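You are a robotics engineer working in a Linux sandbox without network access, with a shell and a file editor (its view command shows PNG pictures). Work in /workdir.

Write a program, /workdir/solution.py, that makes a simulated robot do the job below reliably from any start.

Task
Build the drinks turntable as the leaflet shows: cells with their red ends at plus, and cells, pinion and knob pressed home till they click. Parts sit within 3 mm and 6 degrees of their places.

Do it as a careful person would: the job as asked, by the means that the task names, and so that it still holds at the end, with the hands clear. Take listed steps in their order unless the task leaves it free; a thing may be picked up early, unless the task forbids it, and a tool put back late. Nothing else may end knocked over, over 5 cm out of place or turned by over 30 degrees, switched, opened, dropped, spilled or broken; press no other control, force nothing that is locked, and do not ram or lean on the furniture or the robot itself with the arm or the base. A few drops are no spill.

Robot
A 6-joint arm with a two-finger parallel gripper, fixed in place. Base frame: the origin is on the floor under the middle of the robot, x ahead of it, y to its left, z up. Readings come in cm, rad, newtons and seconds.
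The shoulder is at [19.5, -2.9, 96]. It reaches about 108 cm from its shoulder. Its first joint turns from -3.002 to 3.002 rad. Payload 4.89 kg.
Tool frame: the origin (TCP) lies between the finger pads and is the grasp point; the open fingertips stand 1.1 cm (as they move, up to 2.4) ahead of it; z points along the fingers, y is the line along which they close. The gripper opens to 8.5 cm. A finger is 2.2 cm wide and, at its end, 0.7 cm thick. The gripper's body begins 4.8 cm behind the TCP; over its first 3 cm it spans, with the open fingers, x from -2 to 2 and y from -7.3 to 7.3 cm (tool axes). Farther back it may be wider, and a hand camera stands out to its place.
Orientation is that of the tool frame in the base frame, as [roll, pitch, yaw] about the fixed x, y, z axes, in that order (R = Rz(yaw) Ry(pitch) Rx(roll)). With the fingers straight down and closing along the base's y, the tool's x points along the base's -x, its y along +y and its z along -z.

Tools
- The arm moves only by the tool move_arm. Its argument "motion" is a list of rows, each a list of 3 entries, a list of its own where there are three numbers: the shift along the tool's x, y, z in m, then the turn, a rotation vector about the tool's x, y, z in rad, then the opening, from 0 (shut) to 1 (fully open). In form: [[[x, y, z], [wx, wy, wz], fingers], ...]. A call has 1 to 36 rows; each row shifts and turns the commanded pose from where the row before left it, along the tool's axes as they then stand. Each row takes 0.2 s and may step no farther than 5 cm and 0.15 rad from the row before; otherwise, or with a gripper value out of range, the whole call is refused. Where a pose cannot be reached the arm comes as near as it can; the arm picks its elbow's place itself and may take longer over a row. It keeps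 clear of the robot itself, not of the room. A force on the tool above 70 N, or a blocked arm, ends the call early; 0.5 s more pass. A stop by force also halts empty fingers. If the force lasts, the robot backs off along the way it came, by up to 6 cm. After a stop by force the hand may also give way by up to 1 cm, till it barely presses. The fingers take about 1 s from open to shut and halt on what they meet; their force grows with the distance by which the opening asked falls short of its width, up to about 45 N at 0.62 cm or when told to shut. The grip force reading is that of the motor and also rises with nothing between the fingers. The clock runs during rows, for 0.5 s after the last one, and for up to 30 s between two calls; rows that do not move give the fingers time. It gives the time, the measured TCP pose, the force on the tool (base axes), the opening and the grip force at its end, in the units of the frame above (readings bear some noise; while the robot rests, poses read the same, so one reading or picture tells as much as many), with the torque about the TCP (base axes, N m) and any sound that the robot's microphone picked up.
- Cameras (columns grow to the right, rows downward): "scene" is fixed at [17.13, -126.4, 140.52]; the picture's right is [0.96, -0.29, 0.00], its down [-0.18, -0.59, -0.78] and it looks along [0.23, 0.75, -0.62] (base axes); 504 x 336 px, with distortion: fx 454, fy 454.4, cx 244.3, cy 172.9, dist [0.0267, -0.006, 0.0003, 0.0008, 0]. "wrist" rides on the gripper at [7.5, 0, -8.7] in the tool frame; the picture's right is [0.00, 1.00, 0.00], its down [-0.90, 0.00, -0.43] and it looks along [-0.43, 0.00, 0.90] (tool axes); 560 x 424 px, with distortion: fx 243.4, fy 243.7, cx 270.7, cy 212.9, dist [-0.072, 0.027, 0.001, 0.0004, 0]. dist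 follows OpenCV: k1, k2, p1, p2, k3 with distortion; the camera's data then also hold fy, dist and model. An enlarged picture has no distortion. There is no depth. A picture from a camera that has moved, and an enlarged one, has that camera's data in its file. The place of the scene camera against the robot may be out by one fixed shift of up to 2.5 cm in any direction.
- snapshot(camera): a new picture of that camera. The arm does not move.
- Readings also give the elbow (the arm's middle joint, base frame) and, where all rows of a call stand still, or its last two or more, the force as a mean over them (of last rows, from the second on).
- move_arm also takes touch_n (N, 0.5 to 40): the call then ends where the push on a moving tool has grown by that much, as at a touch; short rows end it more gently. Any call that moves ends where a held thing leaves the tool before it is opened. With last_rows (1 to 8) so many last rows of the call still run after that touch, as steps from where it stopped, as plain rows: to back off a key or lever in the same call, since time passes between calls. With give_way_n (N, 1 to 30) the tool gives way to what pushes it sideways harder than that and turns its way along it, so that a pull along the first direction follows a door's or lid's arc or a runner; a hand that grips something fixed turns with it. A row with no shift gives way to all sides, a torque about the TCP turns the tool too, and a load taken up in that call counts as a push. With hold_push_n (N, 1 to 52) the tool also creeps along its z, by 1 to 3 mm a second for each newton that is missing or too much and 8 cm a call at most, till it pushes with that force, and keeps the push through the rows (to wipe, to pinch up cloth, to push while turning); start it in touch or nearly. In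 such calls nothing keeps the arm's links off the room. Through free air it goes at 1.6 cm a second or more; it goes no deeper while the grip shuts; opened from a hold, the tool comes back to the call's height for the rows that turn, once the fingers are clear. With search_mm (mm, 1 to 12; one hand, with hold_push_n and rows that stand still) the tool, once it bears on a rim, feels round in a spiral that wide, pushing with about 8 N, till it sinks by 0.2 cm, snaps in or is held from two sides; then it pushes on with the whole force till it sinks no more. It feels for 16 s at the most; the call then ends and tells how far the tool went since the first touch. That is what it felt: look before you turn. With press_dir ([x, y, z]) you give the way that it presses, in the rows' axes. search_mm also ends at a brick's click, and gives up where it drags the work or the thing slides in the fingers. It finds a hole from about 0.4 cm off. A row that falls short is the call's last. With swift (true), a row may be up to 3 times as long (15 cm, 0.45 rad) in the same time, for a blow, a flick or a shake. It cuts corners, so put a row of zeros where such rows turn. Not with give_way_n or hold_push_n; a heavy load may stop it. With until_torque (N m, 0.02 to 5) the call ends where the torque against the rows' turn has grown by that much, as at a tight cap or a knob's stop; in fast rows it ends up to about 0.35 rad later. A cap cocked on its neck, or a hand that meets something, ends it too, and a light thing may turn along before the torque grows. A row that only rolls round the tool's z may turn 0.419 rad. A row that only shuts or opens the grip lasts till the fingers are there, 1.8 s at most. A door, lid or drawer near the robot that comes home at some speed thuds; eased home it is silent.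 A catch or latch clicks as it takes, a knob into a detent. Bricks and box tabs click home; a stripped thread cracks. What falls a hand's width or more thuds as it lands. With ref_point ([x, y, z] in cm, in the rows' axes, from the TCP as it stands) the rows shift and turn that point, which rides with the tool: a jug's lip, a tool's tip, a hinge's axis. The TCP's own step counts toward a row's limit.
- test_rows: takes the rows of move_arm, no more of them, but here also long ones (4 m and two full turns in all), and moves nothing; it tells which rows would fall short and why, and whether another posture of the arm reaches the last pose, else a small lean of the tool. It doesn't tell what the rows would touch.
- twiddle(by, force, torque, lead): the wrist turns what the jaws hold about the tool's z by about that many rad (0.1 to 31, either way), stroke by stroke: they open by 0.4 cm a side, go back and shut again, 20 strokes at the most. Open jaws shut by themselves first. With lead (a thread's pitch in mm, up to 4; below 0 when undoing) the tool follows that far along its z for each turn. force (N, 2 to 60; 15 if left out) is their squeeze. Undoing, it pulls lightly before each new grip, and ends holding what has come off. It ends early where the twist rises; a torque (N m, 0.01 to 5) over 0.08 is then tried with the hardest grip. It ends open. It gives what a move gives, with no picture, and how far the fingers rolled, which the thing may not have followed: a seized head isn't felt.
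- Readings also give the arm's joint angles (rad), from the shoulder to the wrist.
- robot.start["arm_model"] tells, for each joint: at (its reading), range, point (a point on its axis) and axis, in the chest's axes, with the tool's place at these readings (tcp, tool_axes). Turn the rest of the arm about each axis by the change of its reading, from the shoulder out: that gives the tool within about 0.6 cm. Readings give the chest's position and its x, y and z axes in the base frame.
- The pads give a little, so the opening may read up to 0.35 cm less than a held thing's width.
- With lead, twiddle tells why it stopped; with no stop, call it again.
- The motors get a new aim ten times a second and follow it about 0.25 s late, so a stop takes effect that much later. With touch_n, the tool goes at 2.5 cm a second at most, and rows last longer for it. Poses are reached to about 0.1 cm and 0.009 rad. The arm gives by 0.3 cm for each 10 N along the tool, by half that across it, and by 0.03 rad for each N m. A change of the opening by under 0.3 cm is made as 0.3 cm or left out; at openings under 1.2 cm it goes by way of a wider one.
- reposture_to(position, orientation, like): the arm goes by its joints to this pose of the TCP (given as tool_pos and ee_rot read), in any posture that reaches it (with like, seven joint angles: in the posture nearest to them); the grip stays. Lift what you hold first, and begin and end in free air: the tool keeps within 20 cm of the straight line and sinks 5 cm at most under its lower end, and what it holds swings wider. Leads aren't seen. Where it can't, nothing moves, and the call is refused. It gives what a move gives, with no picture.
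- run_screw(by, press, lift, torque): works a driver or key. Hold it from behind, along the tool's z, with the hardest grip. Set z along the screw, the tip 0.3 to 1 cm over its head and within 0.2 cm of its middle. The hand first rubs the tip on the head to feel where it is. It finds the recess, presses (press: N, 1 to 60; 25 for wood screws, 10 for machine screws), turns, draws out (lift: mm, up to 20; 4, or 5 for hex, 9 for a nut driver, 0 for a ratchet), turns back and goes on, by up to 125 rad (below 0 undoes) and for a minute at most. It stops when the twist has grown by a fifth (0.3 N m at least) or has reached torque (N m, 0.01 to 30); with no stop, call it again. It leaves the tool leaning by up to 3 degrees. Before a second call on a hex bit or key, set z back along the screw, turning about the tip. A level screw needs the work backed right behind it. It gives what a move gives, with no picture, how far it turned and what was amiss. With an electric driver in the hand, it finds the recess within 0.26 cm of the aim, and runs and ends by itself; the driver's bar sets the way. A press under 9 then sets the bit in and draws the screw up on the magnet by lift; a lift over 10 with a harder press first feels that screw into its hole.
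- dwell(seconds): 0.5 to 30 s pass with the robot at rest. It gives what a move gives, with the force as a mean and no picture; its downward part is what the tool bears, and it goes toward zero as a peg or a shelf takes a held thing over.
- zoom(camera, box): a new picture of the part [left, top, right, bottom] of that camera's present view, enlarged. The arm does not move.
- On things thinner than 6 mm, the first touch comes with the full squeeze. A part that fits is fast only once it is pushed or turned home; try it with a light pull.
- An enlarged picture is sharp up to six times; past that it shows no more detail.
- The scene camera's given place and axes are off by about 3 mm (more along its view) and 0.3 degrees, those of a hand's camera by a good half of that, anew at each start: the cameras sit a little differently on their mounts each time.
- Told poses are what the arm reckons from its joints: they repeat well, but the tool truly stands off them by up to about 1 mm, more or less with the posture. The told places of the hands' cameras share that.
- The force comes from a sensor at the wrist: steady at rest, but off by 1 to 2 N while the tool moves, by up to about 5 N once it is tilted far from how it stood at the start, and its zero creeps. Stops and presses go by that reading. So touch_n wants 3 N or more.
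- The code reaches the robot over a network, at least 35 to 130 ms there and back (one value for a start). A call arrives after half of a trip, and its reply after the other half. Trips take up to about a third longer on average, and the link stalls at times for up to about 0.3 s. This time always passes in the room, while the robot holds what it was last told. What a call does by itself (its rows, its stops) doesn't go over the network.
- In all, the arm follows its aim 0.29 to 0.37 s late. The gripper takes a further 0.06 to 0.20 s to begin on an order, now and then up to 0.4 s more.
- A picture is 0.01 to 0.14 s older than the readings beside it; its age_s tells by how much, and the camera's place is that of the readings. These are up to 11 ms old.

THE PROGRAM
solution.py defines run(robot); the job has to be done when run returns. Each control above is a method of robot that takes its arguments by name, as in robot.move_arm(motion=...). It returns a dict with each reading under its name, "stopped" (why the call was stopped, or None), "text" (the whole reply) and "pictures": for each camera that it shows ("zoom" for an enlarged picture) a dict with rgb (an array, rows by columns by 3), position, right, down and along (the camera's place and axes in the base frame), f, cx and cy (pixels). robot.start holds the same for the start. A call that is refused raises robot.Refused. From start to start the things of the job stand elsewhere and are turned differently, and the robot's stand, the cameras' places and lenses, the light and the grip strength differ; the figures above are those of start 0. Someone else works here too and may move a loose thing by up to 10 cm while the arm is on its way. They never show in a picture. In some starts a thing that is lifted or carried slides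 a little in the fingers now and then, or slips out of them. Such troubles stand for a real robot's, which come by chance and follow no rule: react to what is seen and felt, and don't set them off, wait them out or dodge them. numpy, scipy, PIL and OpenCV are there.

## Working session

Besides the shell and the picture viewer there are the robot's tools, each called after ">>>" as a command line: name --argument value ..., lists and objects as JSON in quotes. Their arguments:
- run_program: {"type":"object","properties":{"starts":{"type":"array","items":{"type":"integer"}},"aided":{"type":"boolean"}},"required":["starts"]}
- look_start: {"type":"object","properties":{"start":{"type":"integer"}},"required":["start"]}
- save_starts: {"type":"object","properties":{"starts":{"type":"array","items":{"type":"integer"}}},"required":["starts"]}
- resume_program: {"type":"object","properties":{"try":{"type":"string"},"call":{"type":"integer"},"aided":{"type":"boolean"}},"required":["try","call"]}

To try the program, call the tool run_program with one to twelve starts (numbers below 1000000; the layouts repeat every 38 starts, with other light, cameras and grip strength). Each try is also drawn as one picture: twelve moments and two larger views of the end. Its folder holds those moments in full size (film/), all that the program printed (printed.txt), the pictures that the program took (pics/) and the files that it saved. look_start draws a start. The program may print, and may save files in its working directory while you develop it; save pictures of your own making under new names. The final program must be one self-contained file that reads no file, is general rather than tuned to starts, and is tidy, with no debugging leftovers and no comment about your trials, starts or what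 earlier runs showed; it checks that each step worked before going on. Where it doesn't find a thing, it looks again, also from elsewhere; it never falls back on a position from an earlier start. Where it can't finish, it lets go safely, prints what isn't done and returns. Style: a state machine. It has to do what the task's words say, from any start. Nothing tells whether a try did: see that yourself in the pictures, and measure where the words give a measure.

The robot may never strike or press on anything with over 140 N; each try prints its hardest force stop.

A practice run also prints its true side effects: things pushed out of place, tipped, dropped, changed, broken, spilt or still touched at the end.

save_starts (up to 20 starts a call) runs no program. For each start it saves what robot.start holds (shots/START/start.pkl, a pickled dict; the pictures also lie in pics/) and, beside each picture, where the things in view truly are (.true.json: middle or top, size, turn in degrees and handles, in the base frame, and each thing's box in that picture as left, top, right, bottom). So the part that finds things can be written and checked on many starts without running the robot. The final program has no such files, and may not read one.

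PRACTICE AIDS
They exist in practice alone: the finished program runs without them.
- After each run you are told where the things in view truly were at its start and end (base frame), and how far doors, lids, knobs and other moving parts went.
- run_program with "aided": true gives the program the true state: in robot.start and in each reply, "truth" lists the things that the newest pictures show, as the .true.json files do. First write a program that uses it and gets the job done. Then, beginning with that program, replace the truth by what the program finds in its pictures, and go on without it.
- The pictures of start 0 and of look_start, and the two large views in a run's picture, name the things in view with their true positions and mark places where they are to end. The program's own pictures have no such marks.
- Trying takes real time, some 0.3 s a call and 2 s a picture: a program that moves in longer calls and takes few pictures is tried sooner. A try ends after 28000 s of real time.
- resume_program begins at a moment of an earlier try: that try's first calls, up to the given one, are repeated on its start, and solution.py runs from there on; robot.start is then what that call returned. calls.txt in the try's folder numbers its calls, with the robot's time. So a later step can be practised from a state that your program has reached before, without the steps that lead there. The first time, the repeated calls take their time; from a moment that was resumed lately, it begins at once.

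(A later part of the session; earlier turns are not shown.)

```bash
cd /workdir && cat src/head.py src/a_geometry.py src/b_arm.py src/c_view.py
```

```text
"""Builds the drinks turntable in the leaflet's order: cells, gears, rollers, platter, knob.

The hand's camera finds the base and the parts and fits their outlines. Each part is measured
again in the fingers, lowered into its seat by feel, pressed till it clicks where it has to,
and checked by sight before the next one. Builder, at the end, is the state machine.
"""
import copy
import enum
import functools
import itertools
from dataclasses import dataclass

import cv2
import numpy as np
from scipy.ndimage import maximum_filter1d, uniform_filter1d
from scipy.optimize import least_squares
from scipy.spatial import KDTree
from scipy.spatial.transform import Rotation


class Setback(Exception):
    """A step did not work out. The message tells what was seen or felt."""
# ---------------------------------------------------------------- geometry (cm, rad)

UP = np.array([0.0, 0.0, 1.0])


def unit(v):
    v = np.asarray(v, float)
    return v / np.linalg.norm(v, axis=-1, keepdims=True)


def wrap(angle):
    return (angle + np.pi) % (2 * np.pi) - np.pi


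def level(heading):
    """The horizontal unit vector of a heading."""
    return np.array([np.cos(heading), np.sin(heading), 0.0])


def heading_of(v):
    return float(np.arctan2(v[1], v[0]))


def turn(rotvec):
    return Rotation.from_rotvec(rotvec).as_matrix()


def rotvec_of(matrix):
    return Rotation.from_matrix(matrix).as_rotvec()


def angle_between(a, b):
    return float(np.arctan2(np.linalg.norm(np.cross(a, b)), np.dot(a, b)))


def swing(a, b):
    """The rotation vector of the shortest turn that takes direction a to direction b."""
    axis = np.cross(a, b)
    if np.linalg.norm(axis) < 1e-9:
        return np.zeros(3) if np.dot(a, b) > 0 else np.pi * across(a)[0]
    return unit(axis) * angle_between(a, b)


def across(axis):
    """Two unit vectors that make a right-handed frame with the axis."""
    e1 = unit(np.cross(np.eye(3)[np.argmin(np.abs(axis))], axis))
    return e1, np.cross(axis, e1)


def flat_distance(a, b):
    return float(np.hypot(a[0] - b[0], a[1] - b[1]))


def headings(count):
    return np.arange(count) * 2 * np.pi / count


def hand_down(heading, pitch=0.0):
    """Tool axes with the fingers down and the camera towards the heading.

    A positive pitch leans the fingertips towards the camera's side.
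    """
    x = level(heading)
    return np.column_stack([x, np.cross(-UP, x), -UP]) @ turn([0, pitch, 0])


class Pose:
    """A place p with axes R (its columns)."""

    def __init__(self, p, R=None):
        self.p = np.array(p, float)
        self.R = np.eye(3) if R is None else np.array(R, float)

    def __call__(self, points):
        return np.asarray(points, float) @ self.R.T + self.p

    def __matmul__(self, other):
        return Pose(self(other.p), self.R @ other.R)

    def inverse(self):
        return Pose(-self.R.T @ self.p, self.R.T)

    def shifted(self, shift):
        return Pose(self.p + shift, self.R)

    def turned(self, rotvec, pivot):
        rotation = turn(rotvec)
        return Pose(pivot + rotation @ (self.p - pivot), rotation @ self.R)

    def towards(self, other, share):
        return Pose(self.p + share * (other.p - self.p), self.R @ turn(share * rotvec_of(self.R.T @ other.R)))

    def angle_to(self, other):
        return float(np.linalg.norm(rotvec_of(self.R.T @ other.R)))

    def at_height(self, z):
        return Pose([self.p[0], self.p[1], z], self.R)

    @property
    def axis(self):
        return self.R[:, 2]

    @property
    def heading(self):
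        return heading_of(self.R[:, 0])


def along_axis(p, axis):
    """A pose whose z lies along the axis."""
    return Pose(p, turn(swing(UP, unit(axis))))
# ---------------------------------------------------------------- the arm

FULL_OPENING = 8.5
FINGER_HALF_WIDTH = 1.1
LEAST_STRETCH = 23.0
MOST_BACK_LEAN = 0.24


def tip_reach(opening):
    """How far the fingertips stand ahead of the TCP at this opening."""
    return float(np.interp(opening, [0, 1.2, 2.4, 3.5, 5.0, 7.0, 8.5],
                           [2.41, 2.44, 2.39, 2.30, 2.09, 1.63, 1.08]))


def hand_boxes(opening):
    """The low and the high corners, in tool axes, of boxes round the gripper and its fingers."""
    tip, gap = tip_reach(opening), opening / 2
    boxes = [([-3.8, -7.3, -16], [3.8, 7.3, -7.8]), ([-2, -7.3, -7.8], [2, 7.3, -4.8])]
    for x, inner, outer, front, back in ((FINGER_HALF_WIDTH + 0.03, -0.01, 0.8, 0.03, -3.9),
                                         (0.8, 0.7, 1.7, -0.9, -3.9), (2, 0.3, 3.2, -3.7, -7.4)):
        for side in (1, -1):
            y = sorted([side * (gap + inner), side * (gap + outer)])
            boxes.append(([-x, y[0], tip + back], [x, y[1], tip + front]))
    return np.array(boxes, float)


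class Kinematics:
    """Tells which tool poses the arm can take with its wrist pointing down."""

    def __init__(self, start):
        model = start['arm_model']
        point, axis = np.array(model['point']), np.array(model['axis'])
        tool_z = np.array(model['tool_axes'][2])

        def in_plane(v):
            return np.linalg.norm(v - axis[1] * (v @ axis[1]))

        upper_arm, self.forearm = in_plane(point[3] - point[1]), in_plane(point[4] - point[3])
        self.origin = point[0] + start['chest position']
        self.span = upper_arm + self.forearm
        self.rearmost_elbow = upper_arm * np.array([-np.sin(MOST_BACK_LEAN), np.cos(MOST_BACK_LEAN)])
        self.side = (point[5] - point[0]) @ axis[1]
        self.wrist = abs((point[6] - point[5]) @ axis[5])
        self.hand = (np.array(model['tcp']) - point[5]) @ tool_z
        self.roll_limit = model['range'][6][1]

    def solve(self, pose):
        """How far the wrist could still go (in, out), the heading of the arm's plane, the last joint's angle."""
        centre = pose.p - self.hand * pose.axis - self.origin
        radius = max(np.hypot(*centre[:2]), self.side + 1)
        plane = heading_of(centre) - np.arcsin(self.side / radius)
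        inward = unit(np.cross(level(plane + np.pi / 2), pose.axis))
        wrist = np.array([level(plane), UP]) @ (centre + self.wrist * inward)
        stretch, from_elbow = np.linalg.norm([wrist, wrist - self.rearmost_elbow], axis=1)
        x = pose.R[:, 0]
        roll = np.arctan2(np.cross(inward, x) @ pose.axis, inward @ x)
        return (min(stretch - LEAST_STRETCH, from_elbow - self.forearm), self.span - stretch), plane, roll

    def can_reach(self, pose, spare=1.0):
        leeway, _, roll = self.solve(pose)
        return min(leeway) > spare and abs(roll) < self.roll_limit - spare / 4

    def towards_robot(self, point):
        """The heading at which the last joint stands in the middle of its range."""
        return self.solve(Pose(point, hand_down(0)))[1] + np.pi

    def leaned(self, pose, pivot, spare):
        """The pose, leaned about the pivot just enough for the arm to stretch to it."""
        (inward, outward), plane, _ = self.solve(pose)
        axis = level(plane + np.pi / 2) * np.sign(outward - inward)
        for lean in np.arange(0, 0.9, 0.01):
            tried = pose.turned(lean * axis, pivot)
            if min(self.solve(tried)[0]) > spare:
                break
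        return tried

    def split(self, pose):
        """A tool's axes as a lean and a heading that is unwrapped like the last joint."""
        lean = swing(-UP, pose.axis)
        heading = heading_of(turn(-lean) @ pose.R[:, 0])
        _, plane, roll = self.solve(pose)
        middle = plane + np.pi - roll
        return lean, middle + wrap(heading - middle)

    def line(self, start, goal, step=4.0):
        """Poses on the straight line from start to goal that the arm can take."""
        lean0, heading0 = self.split(start)
        lean1, heading1 = self.split(goal)
        angle = abs(heading1 - heading0) + np.linalg.norm(lean1 - lean0)
        count = int(np.ceil(max(np.linalg.norm(goal.p - start.p), 30 * angle, 1e-6) / step))
        poses = [Pose(start.p + t * (goal.p - start.p),
                      turn(lean0 + t * (lean1 - lean0)) @ hand_down(heading0 + t * (heading1 - heading0)))
                 for t in np.arange(1, count + 1) / count]
        return [self.leaned(pose, pose.p, 0.5) for pose in poses]


class Arm:
    """Moves the tool to poses in the base frame and keeps the latest readings.

    aim is the pose that the robot was last told to take, width the opening asked of it.
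    bumps counts the moves that ran into something.
    """

    def __init__(self, robot):
        self.robot = robot
        self.kinematics = Kinematics(robot.start)
        self.reading = robot.start
        self.aim = self.pose
        self.width = FULL_OPENING
        self.clicks = 0
        self.bumps = 0

    @property
    def pose(self):
        axes = Rotation.from_euler('xyz', self.reading['ee_rot']).as_matrix()
        return Pose(self.reading['tool_pos'], axes)

    @property
    def force(self):
        return np.array(self.reading['contact_force'], float)

    @property
    def opening(self):
        return self.reading['opening']

    def follow(self, poses, touch=None):
        """Sends the poses as rows. Tells whether the tool was held up, as by a touch of so many newtons."""
        if not all(self.kinematics.can_reach(pose, 0.1) for pose in poses):
            raise Setback('the way leads out of the arm\'s reach')
        way = [self.aim]
        for pose in poses:
            last = way[-1]
            count = 1 + int(max(np.linalg.norm(pose.p - last.p) / 4.9, last.angle_to(pose) / 0.145))
            way += [last.towards(pose, k / count) for k in range(1, count + 1)]
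        fingers = float(np.clip(self.width / FULL_OPENING, 0, 1))
        for first in range(0, len(way) - 1, 36):
            part = way[first:first + 37]
            steps = [a.inverse() @ b for a, b in zip(part, part[1:])]
            rows = [[(s.p / 100).tolist(), rotvec_of(s.R).tolist(), fingers] for s in steps]
            self.reading = self.robot.move_arm(motion=rows, **({'touch_n': touch} if touch else {}))
            self.aim = part[-1]
            self.clicks += sum(line.startswith('heard') and ('snap' in line or 'click' in line)
                               for line in self.reading['text'].splitlines())
            give = 1 + 0.07 * np.linalg.norm(self.force)
            astray = np.linalg.norm(self.pose.p - self.aim.p) > give or self.pose.angle_to(self.aim) > 0.05 * give
            if self.reading['stopped'] or astray:
                self.aim = self.pose
                if 'left the tool' in self.reading['text']:
                    raise Setback('it has slipped out of the fingers')
                return True
        return False

    def move(self, *goals, step=4.0):
        """Moves through free air and comes to rest; after a bump, always slowly and by touch."""
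        poses = [self.aim]
        for goal in goals:
            poses += self.kinematics.line(poses[-1], goal, step)
        if self.follow(poses[1:] + [poses[-1]] * 2, 20 if self.bumps else None):
            self.bumps += bool(self.reading['stopped'])
            reached = np.argmin([np.linalg.norm(pose.p - self.pose.p) + 20 * pose.angle_to(self.pose) for pose in poses])
            self.follow([poses[max(reached - 1, 0)]] * 2)
            raise Setback('the hand was held up on its way')
        self.aim = self.aim.towards(self.pose, 0.3)

    def rise(self, height, step=1.5):
        self.move(self.aim.shifted(height * UP), step=step)

    def nudge(self, shift, spin=(0, 0, 0)):
        if self.follow([Pose(self.aim.p + shift, turn(spin) @ self.aim.R)] * 2):
            raise Setback('the hand did not get where it was sent')

    def close_in(self, goal, start, stop):
        """Comes down from start to stop cm over the goal, steering out what the joints lag by."""
        for turn_no, height in enumerate([*np.linspace(start, stop, 4), stop, stop, stop]):
            miss = goal.p + height * UP - self.pose.p
            if turn_no >= 4 and np.hypot(*miss[:2]) < 0.06:
                break
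            self.nudge(miss * [0.8, 0.8, 1], 0.5 * rotvec_of(goal.R @ self.pose.R.T))

    def feel_down(self, depth, touch=4.0):
        """Goes down slowly by depth or till the tool meets something; tells whether it did."""
        count = int(depth / 0.22) + 1
        return self.follow([self.aim.shifted(-depth * k / count * UP) for k in range(1, count + 1)], touch)

    def set_fingers(self, width):
        self.width = width
        self.follow([self.aim] * 2)

    def push_down(self, floor, limit):
        """Lowers the tool in small steps, giving way to side forces, till it pushes with limit(gap).

        floor: the tool's height with the part home. Returns the gap that is left to it.
        """
        zero = self.force
        for _ in range(60):
            gap, push = self.pose.p[2] - floor, self.force - zero
            if abs(push).max() > 2: log('   gap %.2f' % gap, push.round(1), self.clicks)
            if push[2] > limit(gap) or gap < -0.35:
                break
            side = np.sign(push[:2]) * np.maximum(np.abs(push[:2]) - 1, 0)
            self.nudge(np.r_[np.clip(0.012 * side, -0.06, 0.06), -0.18 if push[2] < 14 else -0.25])
        if push[2] > 3:
            self.nudge((self.pose.p[2] - self.aim.p[2]) * UP)
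        return gap
# ---------------------------------------------------------------- pictures

DARK_LEVEL = 25


class View:
    """A picture with its camera's pose and lens."""

    def __init__(self, picture):
        self.rgb = np.ascontiguousarray(picture['rgb'])
        axes = np.column_stack([picture[k] for k in ('right', 'down', 'along')])
        self.told = Pose(picture['position'], Rotation.from_matrix(axes).as_matrix())
        self.camera = self.told
        self.tool = None
        self.opening = FULL_OPENING
        self.cast = np.zeros(3, np.float32)
        self.focal = np.array([picture['f'], picture.get('fy', picture['f'])], float)
        self.centre = np.array([picture['cx'], picture['cy']], float)
        self.dist = np.array(picture.get('dist', np.zeros(5)), float)
        self.size = np.array(self.rgb.shape[1::-1])

    def project(self, points):
        """Pixels of points in the base frame; far outside the picture for those out of view."""
        q = (np.asarray(points, float) - self.camera.p) @ self.camera.R
        depth = np.maximum(q[..., 2], 1e-3)
        x, y = q[..., 0] / depth, q[..., 1] / depth
        if self.dist.any():
            k1, k2, p1, p2, k3 = self.dist
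            r2 = np.minimum(x * x + y * y, 3.0)
            scale = 1 + r2 * (k1 + r2 * (k2 + r2 * k3))
            x, y = (x * scale + 2 * p1 * x * y + p2 * (r2 + 2 * x * x),
                    y * scale + p1 * (r2 + 2 * y * y) + 2 * p2 * x * y)
        return np.stack([x, y], -1) * self.focal + self.centre

    def inside(self, pixels, margin=0):
        return np.all((pixels >= margin) & (pixels <= self.size - 1 - margin), axis=-1)

    def rays(self, pixels):
        """The directions in which pixels look, in base axes."""
        pixels = np.asarray(pixels, float)
        lens = np.array([[self.focal[0], 0, self.centre[0]], [0, self.focal[1], self.centre[1]], [0, 0, 1]])
        xy = cv2.undistortPoints(pixels.reshape(-1, 1, 2), lens, self.dist).reshape(pixels.shape)
        return np.concatenate([xy, np.ones_like(xy[..., :1])], axis=-1) @ self.camera.R.T

    def on_plane(self, pixels, z):
        """The points at height z that pixels show."""
        rays = self.rays(pixels)
        return self.camera.p + rays * (z - self.camera.p[2]) / np.minimum(rays[..., 2:], -1e-3)

    def sample(self, pixels, image=None):
        """The image's values at an array (rows, columns, 2) of pixels."""
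        pixels = np.clip(pixels, -1e4, 1e4).astype(np.float32)
        return cv2.remap(self.rgb if image is None else image, pixels[..., 0], pixels[..., 1],
                         cv2.INTER_LINEAR, borderMode=cv2.BORDER_REPLICATE)

    def shrunk(self, factor):
        small = copy.copy(self)
        for cached in ('smooth', 'tones', 'brightness'):
            vars(small).pop(cached, None)
        small.rgb = cv2.resize(self.rgb, None, fx=1 / factor, fy=1 / factor, interpolation=cv2.INTER_AREA)
        small.focal, small.centre = self.focal / factor, (self.centre + 0.5) / factor - 0.5
        small.size = np.array(small.rgb.shape[1::-1])
        return small

    def seen_from(self, frame):
        """The same picture with its poses given in another frame."""
        view = copy.copy(self)
        view.camera, view.tool = frame.inverse() @ self.camera, frame.inverse() @ self.tool
        return view

    def colours(self, points):
        """The colours at an array (rows, columns, 3) of points: logarithms, without the cast."""
        return np.log(self.sample(self.project(points)).astype(np.float32) + 10) - self.cast

    def scale_at(self, point):
        """Pixels to the centimetre at a point."""
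        return self.focal[0] / max((point - self.camera.p) @ self.camera.axis, 1e-3)

    def smooth(self):
        return cv2.GaussianBlur(self.rgb.astype(np.float32), (0, 0), 0.8)

    def tones(self):
        """Colours on a scale on which an edge weighs much the same in light and in shade."""
        return np.log(self.smooth + DARK_LEVEL)

    def brightness(self):
        return self.tones.mean(axis=2)

    def behind_fingers(self, points):
        """Which of the points the hand hides from its own camera."""
        if self.tool is None:
            return np.zeros(np.shape(points)[:-1], bool)
        to_tool = self.tool.inverse()
        eye = to_tool(self.camera.p)
        rays = to_tool(points) - eye
        rays[np.abs(rays) < 1e-9] = 1e-9
        hidden = np.zeros(rays.shape[:-1], bool)
        for low, high in hand_boxes(self.opening):
            a, b = (low - eye) / rays, (high - eye) / rays
            enter, leave = np.minimum(a, b).max(axis=-1), np.maximum(a, b).min(axis=-1)
            hidden |= (enter < leave) & (enter < 1) & (leave > 0)
        return hidden


# ---------------------------------------------------------------- fitting outlines to edges

EDGE_STEP = 0.5
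EDGE_CONTRAST = 0.012


def polygon_outline(corners, spacing, trim=0.0):
    """Points and tangents along a chain of corners, without the last bit at each corner."""
    points, tangents = [], []
    for a, b in zip(corners[:-1], corners[1:]):
        a, b = np.array(a, float), np.array(b, float)
        length = np.linalg.norm(b - a) - 2 * trim
        count = max(1, round(length / spacing))
        direction = unit(b - a)
        points.append(a + direction * (trim + (np.arange(count)[:, None] + 0.5) * length / count))
        tangents.append(np.tile(direction, (count, 1)))
    return np.vstack(points), np.vstack(tangents)


def circle_outline(radius, z, spacing):
    count = int(np.clip(2 * np.pi * radius / spacing, 12, 160))
    a = (np.arange(count) + 0.5) * 2 * np.pi / count
    return (np.column_stack([radius * np.cos(a), radius * np.sin(a), np.full(count, z)]),
            np.column_stack([-np.sin(a), np.cos(a), np.zeros(count)]))


def joined(outlines):
    return tuple(np.vstack(column) for column in zip(*outlines))


def edge_strengths(view, pixels, normals, reach):
    """The strength of the edges met on a line across each outline point, and their offsets."""
    steps = np.arange(-reach - 1, reach + 1.01, EDGE_STEP)
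    line = pixels[:, None] + normals[:, None] * steps[:, None]
    along = normals[:, None, ::-1] * [1, -1]
    profile = sum(view.sample(line + k * along, view.smooth) for k in (-1.2, 0, 1.2)) / 3
    profile /= profile.mean(axis=1, keepdims=True) + DARK_LEVEL
    change = np.sqrt(np.mean((profile[:, 2:] - profile[:, :-2]) ** 2, axis=2)) / (2 * EDGE_STEP)
    return change, steps[1:-1]


def nearest_edges(view, pixels, normals, reach, contrast=EDGE_CONTRAST):
    """For each outline point the offset of the edge that suits it best, and that edge's weight."""
    change, steps = edge_strengths(view, pixels, normals, reach)
    left, middle, right = change[:, :-2], change[:, 1:-1], change[:, 2:]
    clear = np.where((middle >= left) & (middle > right), middle / (middle + 3 * contrast), 0)
    best = np.argmax(clear * np.exp(-0.5 * (steps[1:-1] / (0.8 * reach)) ** 2), axis=1)
    rows = np.arange(len(pixels))
    a, b, c = left[rows, best], middle[rows, best], right[rows, best]
    between = np.clip(0.5 * (a - c) / np.minimum(a - 2 * b + c, -1e-9), -0.5, 0.5)
    return steps[1:-1][best] + EDGE_STEP * between, np.where(b > contrast, clear[rows, best], 0)


def drawn(view, pose, points, tangents):
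    """An outline in the picture: the points that lie in it, their pixels and their normals."""
    pixels = view.project(pose(points))
    ahead = view.project(pose(points + 0.01 * tangents)) - pixels
    keep = view.inside(pixels, 3) & (np.linalg.norm(ahead, axis=1) > 1e-6)
    keep &= ~view.behind_fingers(pose(points))
    return points[keep], pixels[keep], unit(ahead[keep])[:, ::-1] * [1, -1]


def nudged(pose, motion):
    """A pose after a small shift and a small turn about its own place, in base axes."""
    return Pose(pose.p + motion[:3], turn(motion[3:]) @ pose.R)


def freedoms(shifts=(), turns=(), lever=(0, 0, 0)):
    """The small motions that a fit may use, as rows of a shift and a turn.

    lever: from the point that the turns are about to the pose's place.
    """
    return np.array([[*s, 0, 0, 0] for s in shifts] + [[*np.cross(t, lever), *t] for t in turns], float)


def tilting(pose):
    """The freedoms of a turned part: all but the spin about its axis."""
    return freedoms(np.eye(3), across(pose.axis))


SHIFTING = freedoms(np.eye(3)[:2])
SHIFTING_FREELY = freedoms(np.eye(3))
SLIDING = freedoms(np.eye(3)[:2], [UP])
STANDING = freedoms(np.eye(3), [UP])


@dataclass
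class Fit:
    pose: Pose
    support: float
    count: int


def best_fit(fits):
    return max(fits, key=lambda fit: fit.support, default=Fit(None, 0.0, 0))


def fit_outline(views, outline, pose, free, reaches, tight=1.0, contrast=EDGE_CONTRAST):
    """Moves a pose along its freedoms until outline(view, pose) lies on the views' edges.

    The support is the share of the outline that ends within tight pixels of an edge.
    """
    support, count = 0.0, 0
    for reach in reaches:
        rates, offsets, weights = [], [], []
        for view in views:
            points, pixels, normals = drawn(view, pose, *outline(view, pose))
            if len(points) == 0:
                continue
            offset, weight = nearest_edges(view, pixels, normals, reach, contrast)
            moved = [view.project(nudged(pose, 1e-4 * f)(points)) - pixels for f in free]
            rates.append(np.einsum('fnk,nk->nf', np.array(moved), normals) / 1e-4)
            offsets.append(offset)
            weights.append(weight)
        if sum(map(len, offsets)) < 12:
            return Fit(pose, 0.0, 0)
        rates, offsets, weights = np.vstack(rates), np.concatenate(offsets), np.concatenate(weights)
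        step = np.zeros(len(free))
        for spread in max(0.2 * reach, 0.5) * np.array([3, 2, 1.4, 1, 1, 1]):
            w = weights / (1 + ((offsets - rates @ step) / spread) ** 2) ** 2
            normal = rates.T @ (rates * w[:, None])
            damping = 1e-3 * np.diag(np.diag(normal)) + 10 * np.eye(len(free))
            step = np.linalg.solve(normal + damping, rates.T @ (w * offsets))
        pose = nudged(pose, step @ free)
        count = len(offsets)
        support = float(np.mean((np.abs(offsets - rates @ step) < tight) & (weights > 0)))
    return Fit(pose, support, count)


def edge_maps(view, blur):
    """For each of eight directions, how clearly an edge runs across it at each pixel."""
    tones = cv2.GaussianBlur(view.tones, (0, 0), blur)
    gx, gy = cv2.Sobel(tones, -1, 1, 0) / 8, cv2.Sobel(tones, -1, 0, 1) / 8
    strengths = np.array([np.sqrt(np.mean((gx * np.cos(a) + gy * np.sin(a)) ** 2, axis=2))
                          for a in np.arange(8, dtype=np.float32) * np.float32(np.pi / 8)])
    crosswise = np.roll(strengths, 4, axis=0)
    return (strengths - crosswise) / (strengths + crosswise + 0.06 / np.hypot(blur, 1))


def slide_outline(view, outline, poses, slack):
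    """Slides each pose up to slack cm sideways till its outline meets edges; the best come first."""
    view = view.shrunk(max(1.0, slack * view.scale_at(poses[0].p) / 20))
    reach = int(slack * view.scale_at(poses[0].p)) + 1
    maps = np.pad(edge_maps(view, 1.2), ((0, 0), (reach, reach), (reach, reach)))
    results = []
    for pose in poses:
        _, pixels, normals = drawn(view, pose, *outline(view, pose))
        directions = np.round(np.arctan2(normals[:, 1], normals[:, 0]) * 8 / np.pi).astype(int) % 8
        total = np.zeros((2 * reach + 1, 2 * reach + 1), np.float32)
        for (u, v), direction in zip(np.round(pixels).astype(int), directions):
            total += maps[direction, v:v + 2 * reach + 1, u:u + 2 * reach + 1]
        row, column = np.unravel_index(np.argmax(total), total.shape)
        pixel = view.project(pose.p) + [column - reach, row - reach]
        results.append((float(total.max()) / (len(pixels) + 10), Pose(view.on_plane(pixel, pose.p[2]), pose.R)))
    return [pose for _, pose in sorted(results, key=lambda item: -item[0])]
```

```bash
cd /workdir && cat src/d_base.py src/e_shapes.py src/f_eyes.py
```

```text
# ---------------------------------------------------------------- the turntable's base
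# Its frame: the origin is the middle of the deck, x points to the plus marks, -y along the tab.

DECK_HEIGHT = 2.8
DECK_RADIUS = 9.0
TAB_HALF_WIDTH = 2.6
TAB_END = 14.2
MARK_X, MARK_Y = 2.08, 6.71
KNOB_SEAT = np.array([0, -12.0, 0])


def flat_pose(p, heading):
    return Pose(p, turn(heading * UP))


@functools.cache
def marks_outline():
    long, short = 0.52, 0.135
    arm = np.array([[short, -short, 0], [long, -short, 0], [long, short, 0], [short, short, 0]])
    plus = joined(polygon_outline(arm @ turn(k * np.pi / 2 * UP).T, 0.08, 0.06) for k in range(4))
    minus = polygon_outline([[-0.51, -0.125, 0], [0.51, -0.125, 0], [0.51, 0.125, 0],
                             [-0.51, 0.125, 0], [-0.51, -0.125, 0]], 0.08, 0.06)
    return joined((points + [side * MARK_X, end * MARK_Y, 0], tangents)
                  for side, (points, tangents) in ((1, plus), (-1, minus)) for end in (1, -1))


def silhouette(view, pose, points, tangents):
    """Edges of the base against the table: its foot on the camera's side, its top beyond."""
    facing = np.sum(np.cross(tangents, UP) * (pose.inverse()(view.camera.p) - points), axis=1) > 0
    return points + np.where(facing, -DECK_HEIGHT + 0.05, -0.1)[:, None] * UP, tangents


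def tab_silhouette(view, pose):
    w = TAB_HALF_WIDTH
    corners = [[-w, -9.5, 0], [-w, -TAB_END, 0], [w, -TAB_END, 0], [w, -9.5, 0]]
    return silhouette(view, pose, *polygon_outline(corners, 0.2, 0.5))


def base_silhouette(view, pose):
    points, tangents = circle_outline(DECK_RADIUS - 0.03, 0, 0.5)
    beside_tab = (points[:, 1] > 0) | (np.abs(points[:, 0]) > TAB_HALF_WIDTH + 0.8)
    return joined([silhouette(view, pose, points[beside_tab], tangents[beside_tab]), tab_silhouette(view, pose)])


@functools.cache
def base_points():
    """Points on the tops of the deck, the tab and all that stands on them."""
    def top(x0, x1, y0, y1, z, spacing=0.3):
        x, y = np.meshgrid(*(np.linspace(a, b, int((b - a) / spacing) + 2) for a, b in ((x0, x1), (y0, y1))))
        return np.column_stack([x.ravel(), y.ravel(), np.full(x.size, z)])

    deck = top(-9, 9, -9, 9, 0, 0.7)
    tops = [deck[np.hypot(deck[:, 0], deck[:, 1]) < DECK_RADIUS],
            top(-TAB_HALF_WIDTH, TAB_HALF_WIDTH, -TAB_END, -8.5, 0, 0.7)]
    holder = np.vstack([top(1.6, 2.2, 3.65, 5.75, 1.1), top(2.6, 2.8, 4.2, 5.2, 1.65)])
    tops += [holder * [x, y, 1] for x in (1, -1) for y in (1, -1)]
    fork = np.vstack([top(5.67, 6.02, -0.73, 0.73, 2.07), top(7.56, 7.91, -0.73, 0.73, 2.07)])
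    tops += [fork @ turn((heading + np.pi / 4) * UP).T for heading in headings(4)]
    shafts = ((0, 0, 0.39, 1.92), (3.5, 0, 0.3, 1.4), (6, 0, 0.25, 1.18), (0, -12, 0.3, 1.08))
    return np.vstack(tops + [top(x - r, x + r, y - r, y + r, z) for x, y, r, z in shafts])


def grid(centre, half, spacing):
    """Points (rows, columns, 3) on a level square round a centre."""
    steps = np.arange(-half, half + spacing / 2, spacing)
    x, y = np.meshgrid(steps, steps, indexing='ij')
    return np.asarray(centre, float) + np.stack([x, y, np.zeros_like(x)], -1)


def strongest(points, scores, apart, count):
    """The best-scoring points that lie at least a given distance apart."""
    scores, picked = scores.copy(), []
    while len(picked) < count and len(scores) and scores.max() > 0:
        best = np.argmax(scores)
        picked.append((points[best], float(scores[best])))
        scores[np.linalg.norm(points[:, :2] - points[best, :2], axis=1) < apart] = 0
    return picked


def dark_disc_scores(view, centres, radius, height, margin):
    """How well a dark disc whose top lies at each of the centres stands out from its ground."""
    scores = np.zeros(len(centres))
    normals = np.array([level(a) for a in headings(32)])
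    seen = np.nonzero(view.inside(view.project(centres)))[0]
    for part in np.array_split(seen, len(seen) // 8000 + 1) if len(seen) else []:
        c = centres[part, None]
        facing = np.sum((view.camera.p - c) * normals, axis=2) > radius
        drop = facing[..., None] * height * UP
        outer = view.project(c - drop + normals * (radius + margin))
        inner = view.project(c - drop + normals * (radius - margin))
        ground = view.sample(outer, view.brightness)
        step = np.minimum(ground - view.sample(inner, view.brightness),
                          ground - view.sample(view.project(c + normals * 0.7 * radius), view.brightness))
        scores[part] = np.mean(np.clip(step / 0.4, -0.5, 1) * view.inside(outer), axis=1)
    return scores


def tab_heading(view, centre):
    """The base's heading from where its dark tab sticks out, and how clearly it does."""
    axes = np.array([turn(heading * UP) for heading in headings(180)])

    def tone(xs, ys):
        points = np.array([[x, y, 0] for x in xs for y in ys])
        return view.sample(view.project(centre + np.einsum('hij,nj->hni', axes, points)), view.brightness)

    tab = np.quantile(tone((-2, -1, 1, 2), (-10, -11, -12.5, -13.5)), 0.8, axis=1)
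    beside = np.mean(tone((-6, -4.5, -3.4, 3.4, 4.5, 6), (-10.5, -12, -13.5)), axis=1)
    best = np.argmax(beside - tab)
    return headings(180)[best], float((beside - tab)[best])


def base_candidates(view, centres, spacing):
    """Rough poses of the base in a picture, the likeliest first."""
    scores = dark_disc_scores(view, centres, DECK_RADIUS, DECK_HEIGHT, max(0.5, 0.8 * spacing))
    found = []
    for centre, score in strongest(centres, scores, 8, 5):
        heading, clearness = tab_heading(view, centre)
        if score > 0.35:
            found.append((score + np.clip(clearness, 0, 0.4), flat_pose(centre, heading)))
    return [pose for _, pose in sorted(found, key=lambda item: -item[0])]


def lightness_of_marks(view, pose, shifts, every=1):
    """For each shift of the base, how much lighter than the deck the marks are at their edges."""
    points, tangents = (column[::every] for column in marks_outline())
    inner, outer = (view.project(pose(points + out * np.cross(tangents, UP)) + shifts[:, None])
                    for out in (-0.09, 0.15))
    return view.sample(inner, view.tones[..., 0]) - view.sample(outer, view.tones[..., 0])


def refit_marks(view, pose, free=SHIFTING, tight=1.5):
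    """The base's pose, moved onto those of its marks that show. Only light marks support it."""
    reach = 0.22 * view.scale_at(pose.p)
    fit = fit_outline([view], lambda *_: marks_outline(), pose, free, [reach, reach / 2, 2.5, 2], tight)
    points = fit.pose(marks_outline()[0])
    shown = view.inside(view.project(points), 3) & ~view.behind_fingers(points)
    lighter = lightness_of_marks(view, fit.pose, np.zeros((1, 3)))[0] > 0.12
    return Fit(fit.pose, min(fit.support, lighter[shown].sum() / max(shown.sum(), 1)), fit.count)


def fit_marks(view, pose):
    """The base's exact pose from the plus and minus marks on its deck."""
    shifts, sight = grid([0, 0, 0], 0.6, 0.06).reshape(-1, 3), unit(view.camera.p - pose.p)
    fit = Fit(pose, 0.0, 0)
    for lift in (0, 0.5, -0.5, 1.0, -1.0):
        guesses = [pose.turned(spin * UP, pose.p).shifted(lift * sight) for spin in np.arange(-0.07, 0.071, 0.00875)]
        scores = np.array([np.clip(lightness_of_marks(view, guess, shifts, 3), -0.25, 0.25).mean(axis=1)
                           for guess in guesses])
        spin, shift = np.unravel_index(scores.argmax(), scores.shape)
        fit = best_fit([fit, refit_marks(view, guesses[spin].shifted(shifts[shift]), STANDING, 1.0)])
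        if fit.support > 0.8:
            break
    return fit


def fit_tab(view, pose):
    """The base's pose from the outline of its tab, for when the platter hides the marks."""
    tab = pose(KNOB_SEAT)
    guesses = [pose.turned(spin * UP, tab) for spin in np.arange(-0.15, 0.16, 0.03)]
    pose = slide_outline(view, tab_silhouette, guesses, 1.5)[0]
    scale = view.scale_at(tab)
    return fit_outline([view], tab_silhouette, pose, SLIDING, [0.2 * scale, 0.12 * scale, 4, 4], 0.06 * scale)


def refit_knob_shaft(view, pose):
    """The base's pose, shifted onto the bright bevel of the knob's shaft."""
    bevel = joined([circle_outline(0.3, 0.97, 0.04), circle_outline(0.2, 1.08, 0.04)])
    shaft = slide_outline(view, lambda *_: bevel, [pose @ Pose(KNOB_SEAT)], 0.3)[0]
    scale = view.scale_at(shaft.p)
    fit = fit_outline([view], lambda *_: bevel, shaft, SHIFTING, [0.04 * scale, 0.03 * scale, 2, 2], 1.5)
    return Fit(fit.pose @ Pose(-KNOB_SEAT), fit.support, fit.count)
# ---------------------------------------------------------------- the loose parts' shapes


class Shape:
    """A solid turned about its z axis.

    profile: (radius, z) from bottom to top. lines: the circles that show as lines on it.
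    teeth: their count, root radius, tip radius and height, for a gear.
    """

    def __init__(self, profile, lines, teeth=None, spacing=0.1):
        self.profile = np.array(profile, float)
        self.lines = lines
        self.teeth = teeth
        self.spacing = spacing
        self.radius = teeth[2] if teeth else self.profile[:, 0].max()
        self.bottom, self.top = self.profile[0, 1], self.profile[-1, 1]
        self.middle = np.array([0, 0, (self.bottom + self.top) / 2])
        self.size = float(np.hypot(self.radius, (self.top - self.bottom) / 2))

    def points(self):
        """Points on the solid's surface."""
        spacing = 4 * self.spacing
        corners = np.insert(self.profile, 1, 0, axis=1)
        rings = np.vstack([polygon_outline(corners, spacing)[0], corners])
        rims = [(self.radius, 0, self.teeth[3])] if self.teeth else []
        return np.vstack([circle_outline(r, z, spacing)[0] for r, _, z in [*rings, *rims]])

    def hides(self, points, eye):
        """Which of the points the solid hides from the eye; all in its own frame."""
        steps = np.geomspace(0.05, 2 * self.size, 28)[:, None, None]
        way = points + steps * unit(eye - points)
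        heights = self.profile[:, 1] + 1e-4 * np.arange(len(self.profile))
        radius = np.interp(way[..., 2], heights, self.profile[:, 0], left=0, right=0)
        within = (way[..., 2] > self.bottom + 0.01) & (way[..., 2] < self.top - 0.01)
        return np.any(within & (np.hypot(way[..., 0], way[..., 1]) < radius - 0.012), axis=0)

    def silhouette(self, eye):
        """The lines along which the solid's surface turns away from the eye."""
        a, b = self.profile[:-1], self.profile[1:]
        normals = unit((b - a)[:, ::-1] * [1, -1])
        far, heading = np.hypot(*eye[:2]), heading_of(eye)
        pieces = []
        for (r0, z0), (r1, z1), (out, up) in zip(a, b, normals):
            toothed = self.teeth and z1 <= self.teeth[3]
            cosine = (out * r0 - up * (eye[2] - z0)) / max(out * far, 1e-6)
            if abs(cosine) < 1 and np.hypot(r1 - r0, z1 - z0) > 0.3 and not toothed:
                for side in (1, -1):
                    radial = level(heading + side * np.arccos(cosine))
                    pieces.append(polygon_outline([r0 * radial + z0 * UP, r1 * radial + z1 * UP], self.spacing))
        for (r, z), before, after in zip(b[:-1], normals[:-1], normals[1:]):
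            if (r, z) not in self.lines and not (self.teeth and z <= self.teeth[3]):
                points, tangents = circle_outline(r, z, self.spacing)
                reach = np.column_stack([points[:, :2] @ eye[:2] / r - r, np.full(len(points), eye[2] - z)])
                edge = (reach @ before) * (reach @ after) < 0
                pieces.append((points[edge], tangents[edge]))
        return pieces

    def teeth_outline(self):
        """The teeth's edges on the gear's upper face, and their tips on its lower face."""
        count, root, tip, height = self.teeth
        next_root = turn(2 * np.pi / count * UP) @ [root, -0.075, height]
        tooth = [polygon_outline([[root, -0.075, height], [tip, -0.04, height], [tip, 0.04, height],
                                  [root, 0.075, height], next_root], 1.0),
                 polygon_outline([[tip, -0.04, 0], [tip, 0.04, 0]], 1.0)]
        points, tangents = joined(tooth)
        turns = [turn(heading * UP) for heading in headings(count)]
        return joined((points @ t.T, tangents @ t.T) for t in turns)

    def outline(self, view, pose, teeth=True):
        """The visible lines of the solid, as points and tangents in its own frame."""
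        eye = pose.inverse()(view.camera.p)
        pieces = self.silhouette(eye) + [circle_outline(r, z, self.spacing) for r, z in self.lines]
        if self.teeth and teeth:
            points, tangents = self.teeth_outline
            facing = np.sum(unit(points[:, :2]) * unit(eye - points)[:, :2], axis=1)
            shown = (points[:, 2] > 0) | (facing > 0.25)
            if eye[2] < 0:
                points = points * [1, 1, -1] + self.teeth[3] * UP
            pieces.append((points[shown], tangents[shown]))
        points, tangents = joined(pieces)
        shown = ~self.hides(points, eye)
        return points[shown], tangents[shown]

    def plain_outline(self, view, pose):
        return self.outline(view, pose, teeth=False)


class Dish(Shape):
    """A flat cylinder with a thin rim round a sunken mat."""

    def __init__(self, radius, height, inner, mat):
        super().__init__([(0, 0), (radius, 0), (radius, height), (0, height)],
                         [(radius, height), (inner, height)], spacing=0.3)
        self.inner, self.mat = inner, mat
        x, y, z = self.points.T
        z[(z > mat[1]) & (np.hypot(x, y) < inner)] = mat[1]

    def mat_outline(self, view, pose):
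        eye = pose.inverse()(view.camera.p)
        points, tangents = circle_outline(*self.mat, self.spacing)
        at_rim = points + (eye - points) * (self.top - self.mat[1]) / max(eye[2] - self.mat[1], 0.1)
        shown = np.hypot(at_rim[:, 0], at_rim[:, 1]) < self.inner - 0.1
        return points[shown], tangents[shown]

    def outline(self, view, pose, teeth=True):
        return joined([super().outline(view, pose), self.mat_outline(view, pose)])


def gear_shape(count, hub, height, bore):
    root, tip, face, bevel = 0.05 * count - 0.1, 0.05 * count + 0.088, 0.8, 0.15
    top = [(hub, height - bevel), (hub - bevel, height)]
    return Shape([(0, 0), (root, 0), (root, face), (hub, face), *top, (0, height)],
                 [*top, (bore, height), (hub, face), (bore, 0)], (count, root, tip, face))


PINION_SHAPE = gear_shape(22, 0.70, 2.0, 0.28)
BLUE_SHAPE = gear_shape(28, 0.75, 2.0, 0.33)
LARGE_SHAPE = gear_shape(42, 1.00, 2.5, 0.435)
KNOB_SHAPE = Shape([(0, 0), (1.18, 0), (1.2, 0.03), (1.2, 1.85), (1.189, 1.907), (1.156, 1.956),
                    (1.107, 1.989), (1.05, 2.0), (0, 2.0)], [(0.32, 0)])
CELL_SHAPE = Shape([(0, -2.51), (0.66, -2.51), (0.727, -2.44), (0.727, 2.35), (0.7, 2.385), (0.25, 2.385),
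                    (0.25, 2.52), (0, 2.52)], [(0.727, 0.93), (0.25, 2.52)])
ROLLER_SHAPE = Shape([(0, -1.3), (0.3, -1.3), (0.3, -0.65), (0.95, -0.65), (1.05, -0.55), (1.05, 0.55),
                      (0.95, 0.65), (0.3, 0.65), (0.3, 1.3), (0, 1.3)], [])
PLATTER_SHAPE = Dish(9.0, 3.2, 8.665, (7.94, 2.04))


def fit_shape(views, shape, pose, free, slack):
    """Fits a shape that lies within about slack cm of the pose."""
    scale = views[-1].scale_at(pose.p)
    tight = max(1.0, scale * (0.015 if len(views) == 1 else 0.04))
    fine = max(3, 1.5 * tight)
    coarse = [r for r in slack * scale * np.array([1, 0.6, 0.35]) if r > fine] + [fine]
    pose = fit_outline(views, shape.plain_outline, pose, free, coarse).pose
    if shape.teeth:
        pose = best_tooth_phase(views[-1], shape, pose)
        free = np.vstack([free, freedoms(turns=[pose.axis])])
    return fit_outline(views, shape.outline, pose, free, [fine] * 3 + [max(2, 1.3 * tight)], tight)


def refit_shape(views, shape, fit, free):
    """A fit or, where it has caught on the wrong edges, a better one from starts round about it."""
    start = fit.pose
    for heading in headings(6):
        if fit.count and fit.support < 0.8:
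            fit = best_fit([fit, fit_shape(views, shape, start.shifted(0.17 * level(heading)), free, 0.15)])
    return fit


def best_tooth_phase(view, shape, pose):
    def score(turned):
        _, pixels, normals = drawn(view, turned, *shape.outline(view, turned))
        if len(pixels) == 0:
            return 0
        strength = edge_strengths(view, pixels, normals, 1.5)[0].max(axis=1)
        return np.mean(strength / (strength + 3 * EDGE_CONTRAST))

    pitch = 2 * np.pi / shape.teeth[0]
    return max((Pose(pose.p, pose.R @ turn(k * pitch * UP)) for k in np.arange(-0.5, 0.5, 1 / 12)), key=score)
# ---------------------------------------------------------------- the hand's camera

FREE_SIGHT = 0.18


class Eyes:
    """Aims the hand's camera, takes pictures and learns how the camera really sits.

    The camera's told pose is the tool's pose, then the mount, then a drift in base axes.
    """

    def __init__(self, robot, arm):
        self.robot, self.arm = robot, arm
        self.lens = robot.start['pictures']['wrist']
        self.mount = arm.pose.inverse() @ View(self.lens).told
        self.drift = Pose(np.zeros(3))
        self.seat = self.mount
        self.cast = np.zeros(3, np.float32)
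        self.pairs = []

    def seated(self, view):
        """Gives a view its tool pose and its camera's true pose."""
        view.tool = Pose(view.told.p - self.drift.p, self.drift.R.T @ view.told.R) @ self.mount.inverse()
        view.camera = view.tool @ self.seat
        return view

    def taken(self, picture):
        view = View(picture)
        view.opening, view.cast = self.arm.opening, self.cast
        self.pairs.append((self.arm.pose, view.told))
        return self.seated(view)

    def viewpoint(self, target, distance, swivel=0.0, slant=0.0, aside=FREE_SIGHT):
        """A tool pose within reach from which the camera sees the target clear of the fingers.

        The camera lies swivel rad round from the robot's side and looks down at aside + slant.
        """
        kinematics = self.arm.kinematics
        axes = hand_down(kinematics.towards_robot(target) + swivel, -slant)
        sight = axes @ [-np.sin(aside), 0, np.cos(aside)]
        return kinematics.leaned(Pose(target - distance * sight - axes @ self.seat.p, axes), target, 1.2)

    def whole(self):
        return self.taken(self.robot.snapshot(camera='wrist')['pictures']['wrist'])

    def enlarged(self, target, radius):
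        """An enlarged picture that holds a ball round the target."""
        frame = View(self.lens)
        frame.camera = self.arm.pose @ self.seat
        sideways = frame.camera.R.T[:2]
        corners = frame.project(target + radius * np.vstack([sideways, -sideways]))
        share = np.clip(np.max(np.ptp(corners, axis=0) / frame.size), 1 / 6, 0.98)
        half = share * frame.size / 2
        middle = np.clip((corners.min(axis=0) + corners.max(axis=0)) / 2, half, frame.size - half)
        box = [float(v) for v in (*(middle - half), *(middle + half))]
        return self.taken(self.robot.zoom(camera='wrist', box=box)['pictures']['zoom'])

    def learn_drift(self):
        """Splits the told camera poses seen so far into a mount and a drift."""
        def unpack(x):
            return self.mount @ Pose(x[:3], turn(x[3:6])), Pose(x[6:9], turn(x[9:]))

        def misses(x):
            mount, drift = unpack(x)
            rows = [x[6:9] / 0.3, x[9:] / 0.01]
            for tool, told in self.pairs:
                camera = tool @ mount
                rows += [(camera.p + drift.p - told.p) / 0.015,
                         rotvec_of(drift.R @ camera.R @ told.R.T) / 0.0005]
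            return np.concatenate(rows)

        self.mount, self.drift = unpack(least_squares(misses, np.zeros(12), loss='soft_l1').x)

    def learn_cast(self, view, base):
        """Takes the base's deck for grey."""
        deck = np.median((view.colours(base(grid([0, 0, 0], 5, 0.5))) + view.cast).reshape(-1, 3), axis=0)
        self.cast = deck - deck.mean()

    def calibrate(self, sightings):
        """Finds the camera's true seat from several (view, base pose) of the base at rest.

        Returns the base's pose and how many pixels the marks miss their edges by.
        """
        data = []
        for view, pose in sightings:
            points, pixels, normals = drawn(view, pose, *marks_outline())
            offsets, weights = nearest_edges(view, pixels, normals, 2.0)
            good = weights > 0
            data.append((view, points[good], (pixels + normals * offsets[:, None])[good], normals[good]))
        self.learn_drift()
        self.learn_cast(*sightings[0])

        def adopt(x):
            self.seat = self.mount @ Pose(x[:3], turn(x[3:6]))
            return nudged(sightings[0][1], x[6:] @ STANDING)

        def misses(x):
            base = adopt(x)
            rows = [x[:3] / 0.2, x[3:6] / 0.004]
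            for view, points, pixels, normals in data:
                rows.append(np.sum((self.seated(view).project(base(points)) - pixels) * normals, axis=1) / 3)
            return np.concatenate(rows)

        solved = least_squares(misses, np.zeros(10), x_scale=[1] * 3 + [0.02] * 3 + [1] * 3 + [0.05])
        return adopt(solved.x), 3 * float(np.sqrt(np.mean(solved.fun[6:] ** 2)))
```

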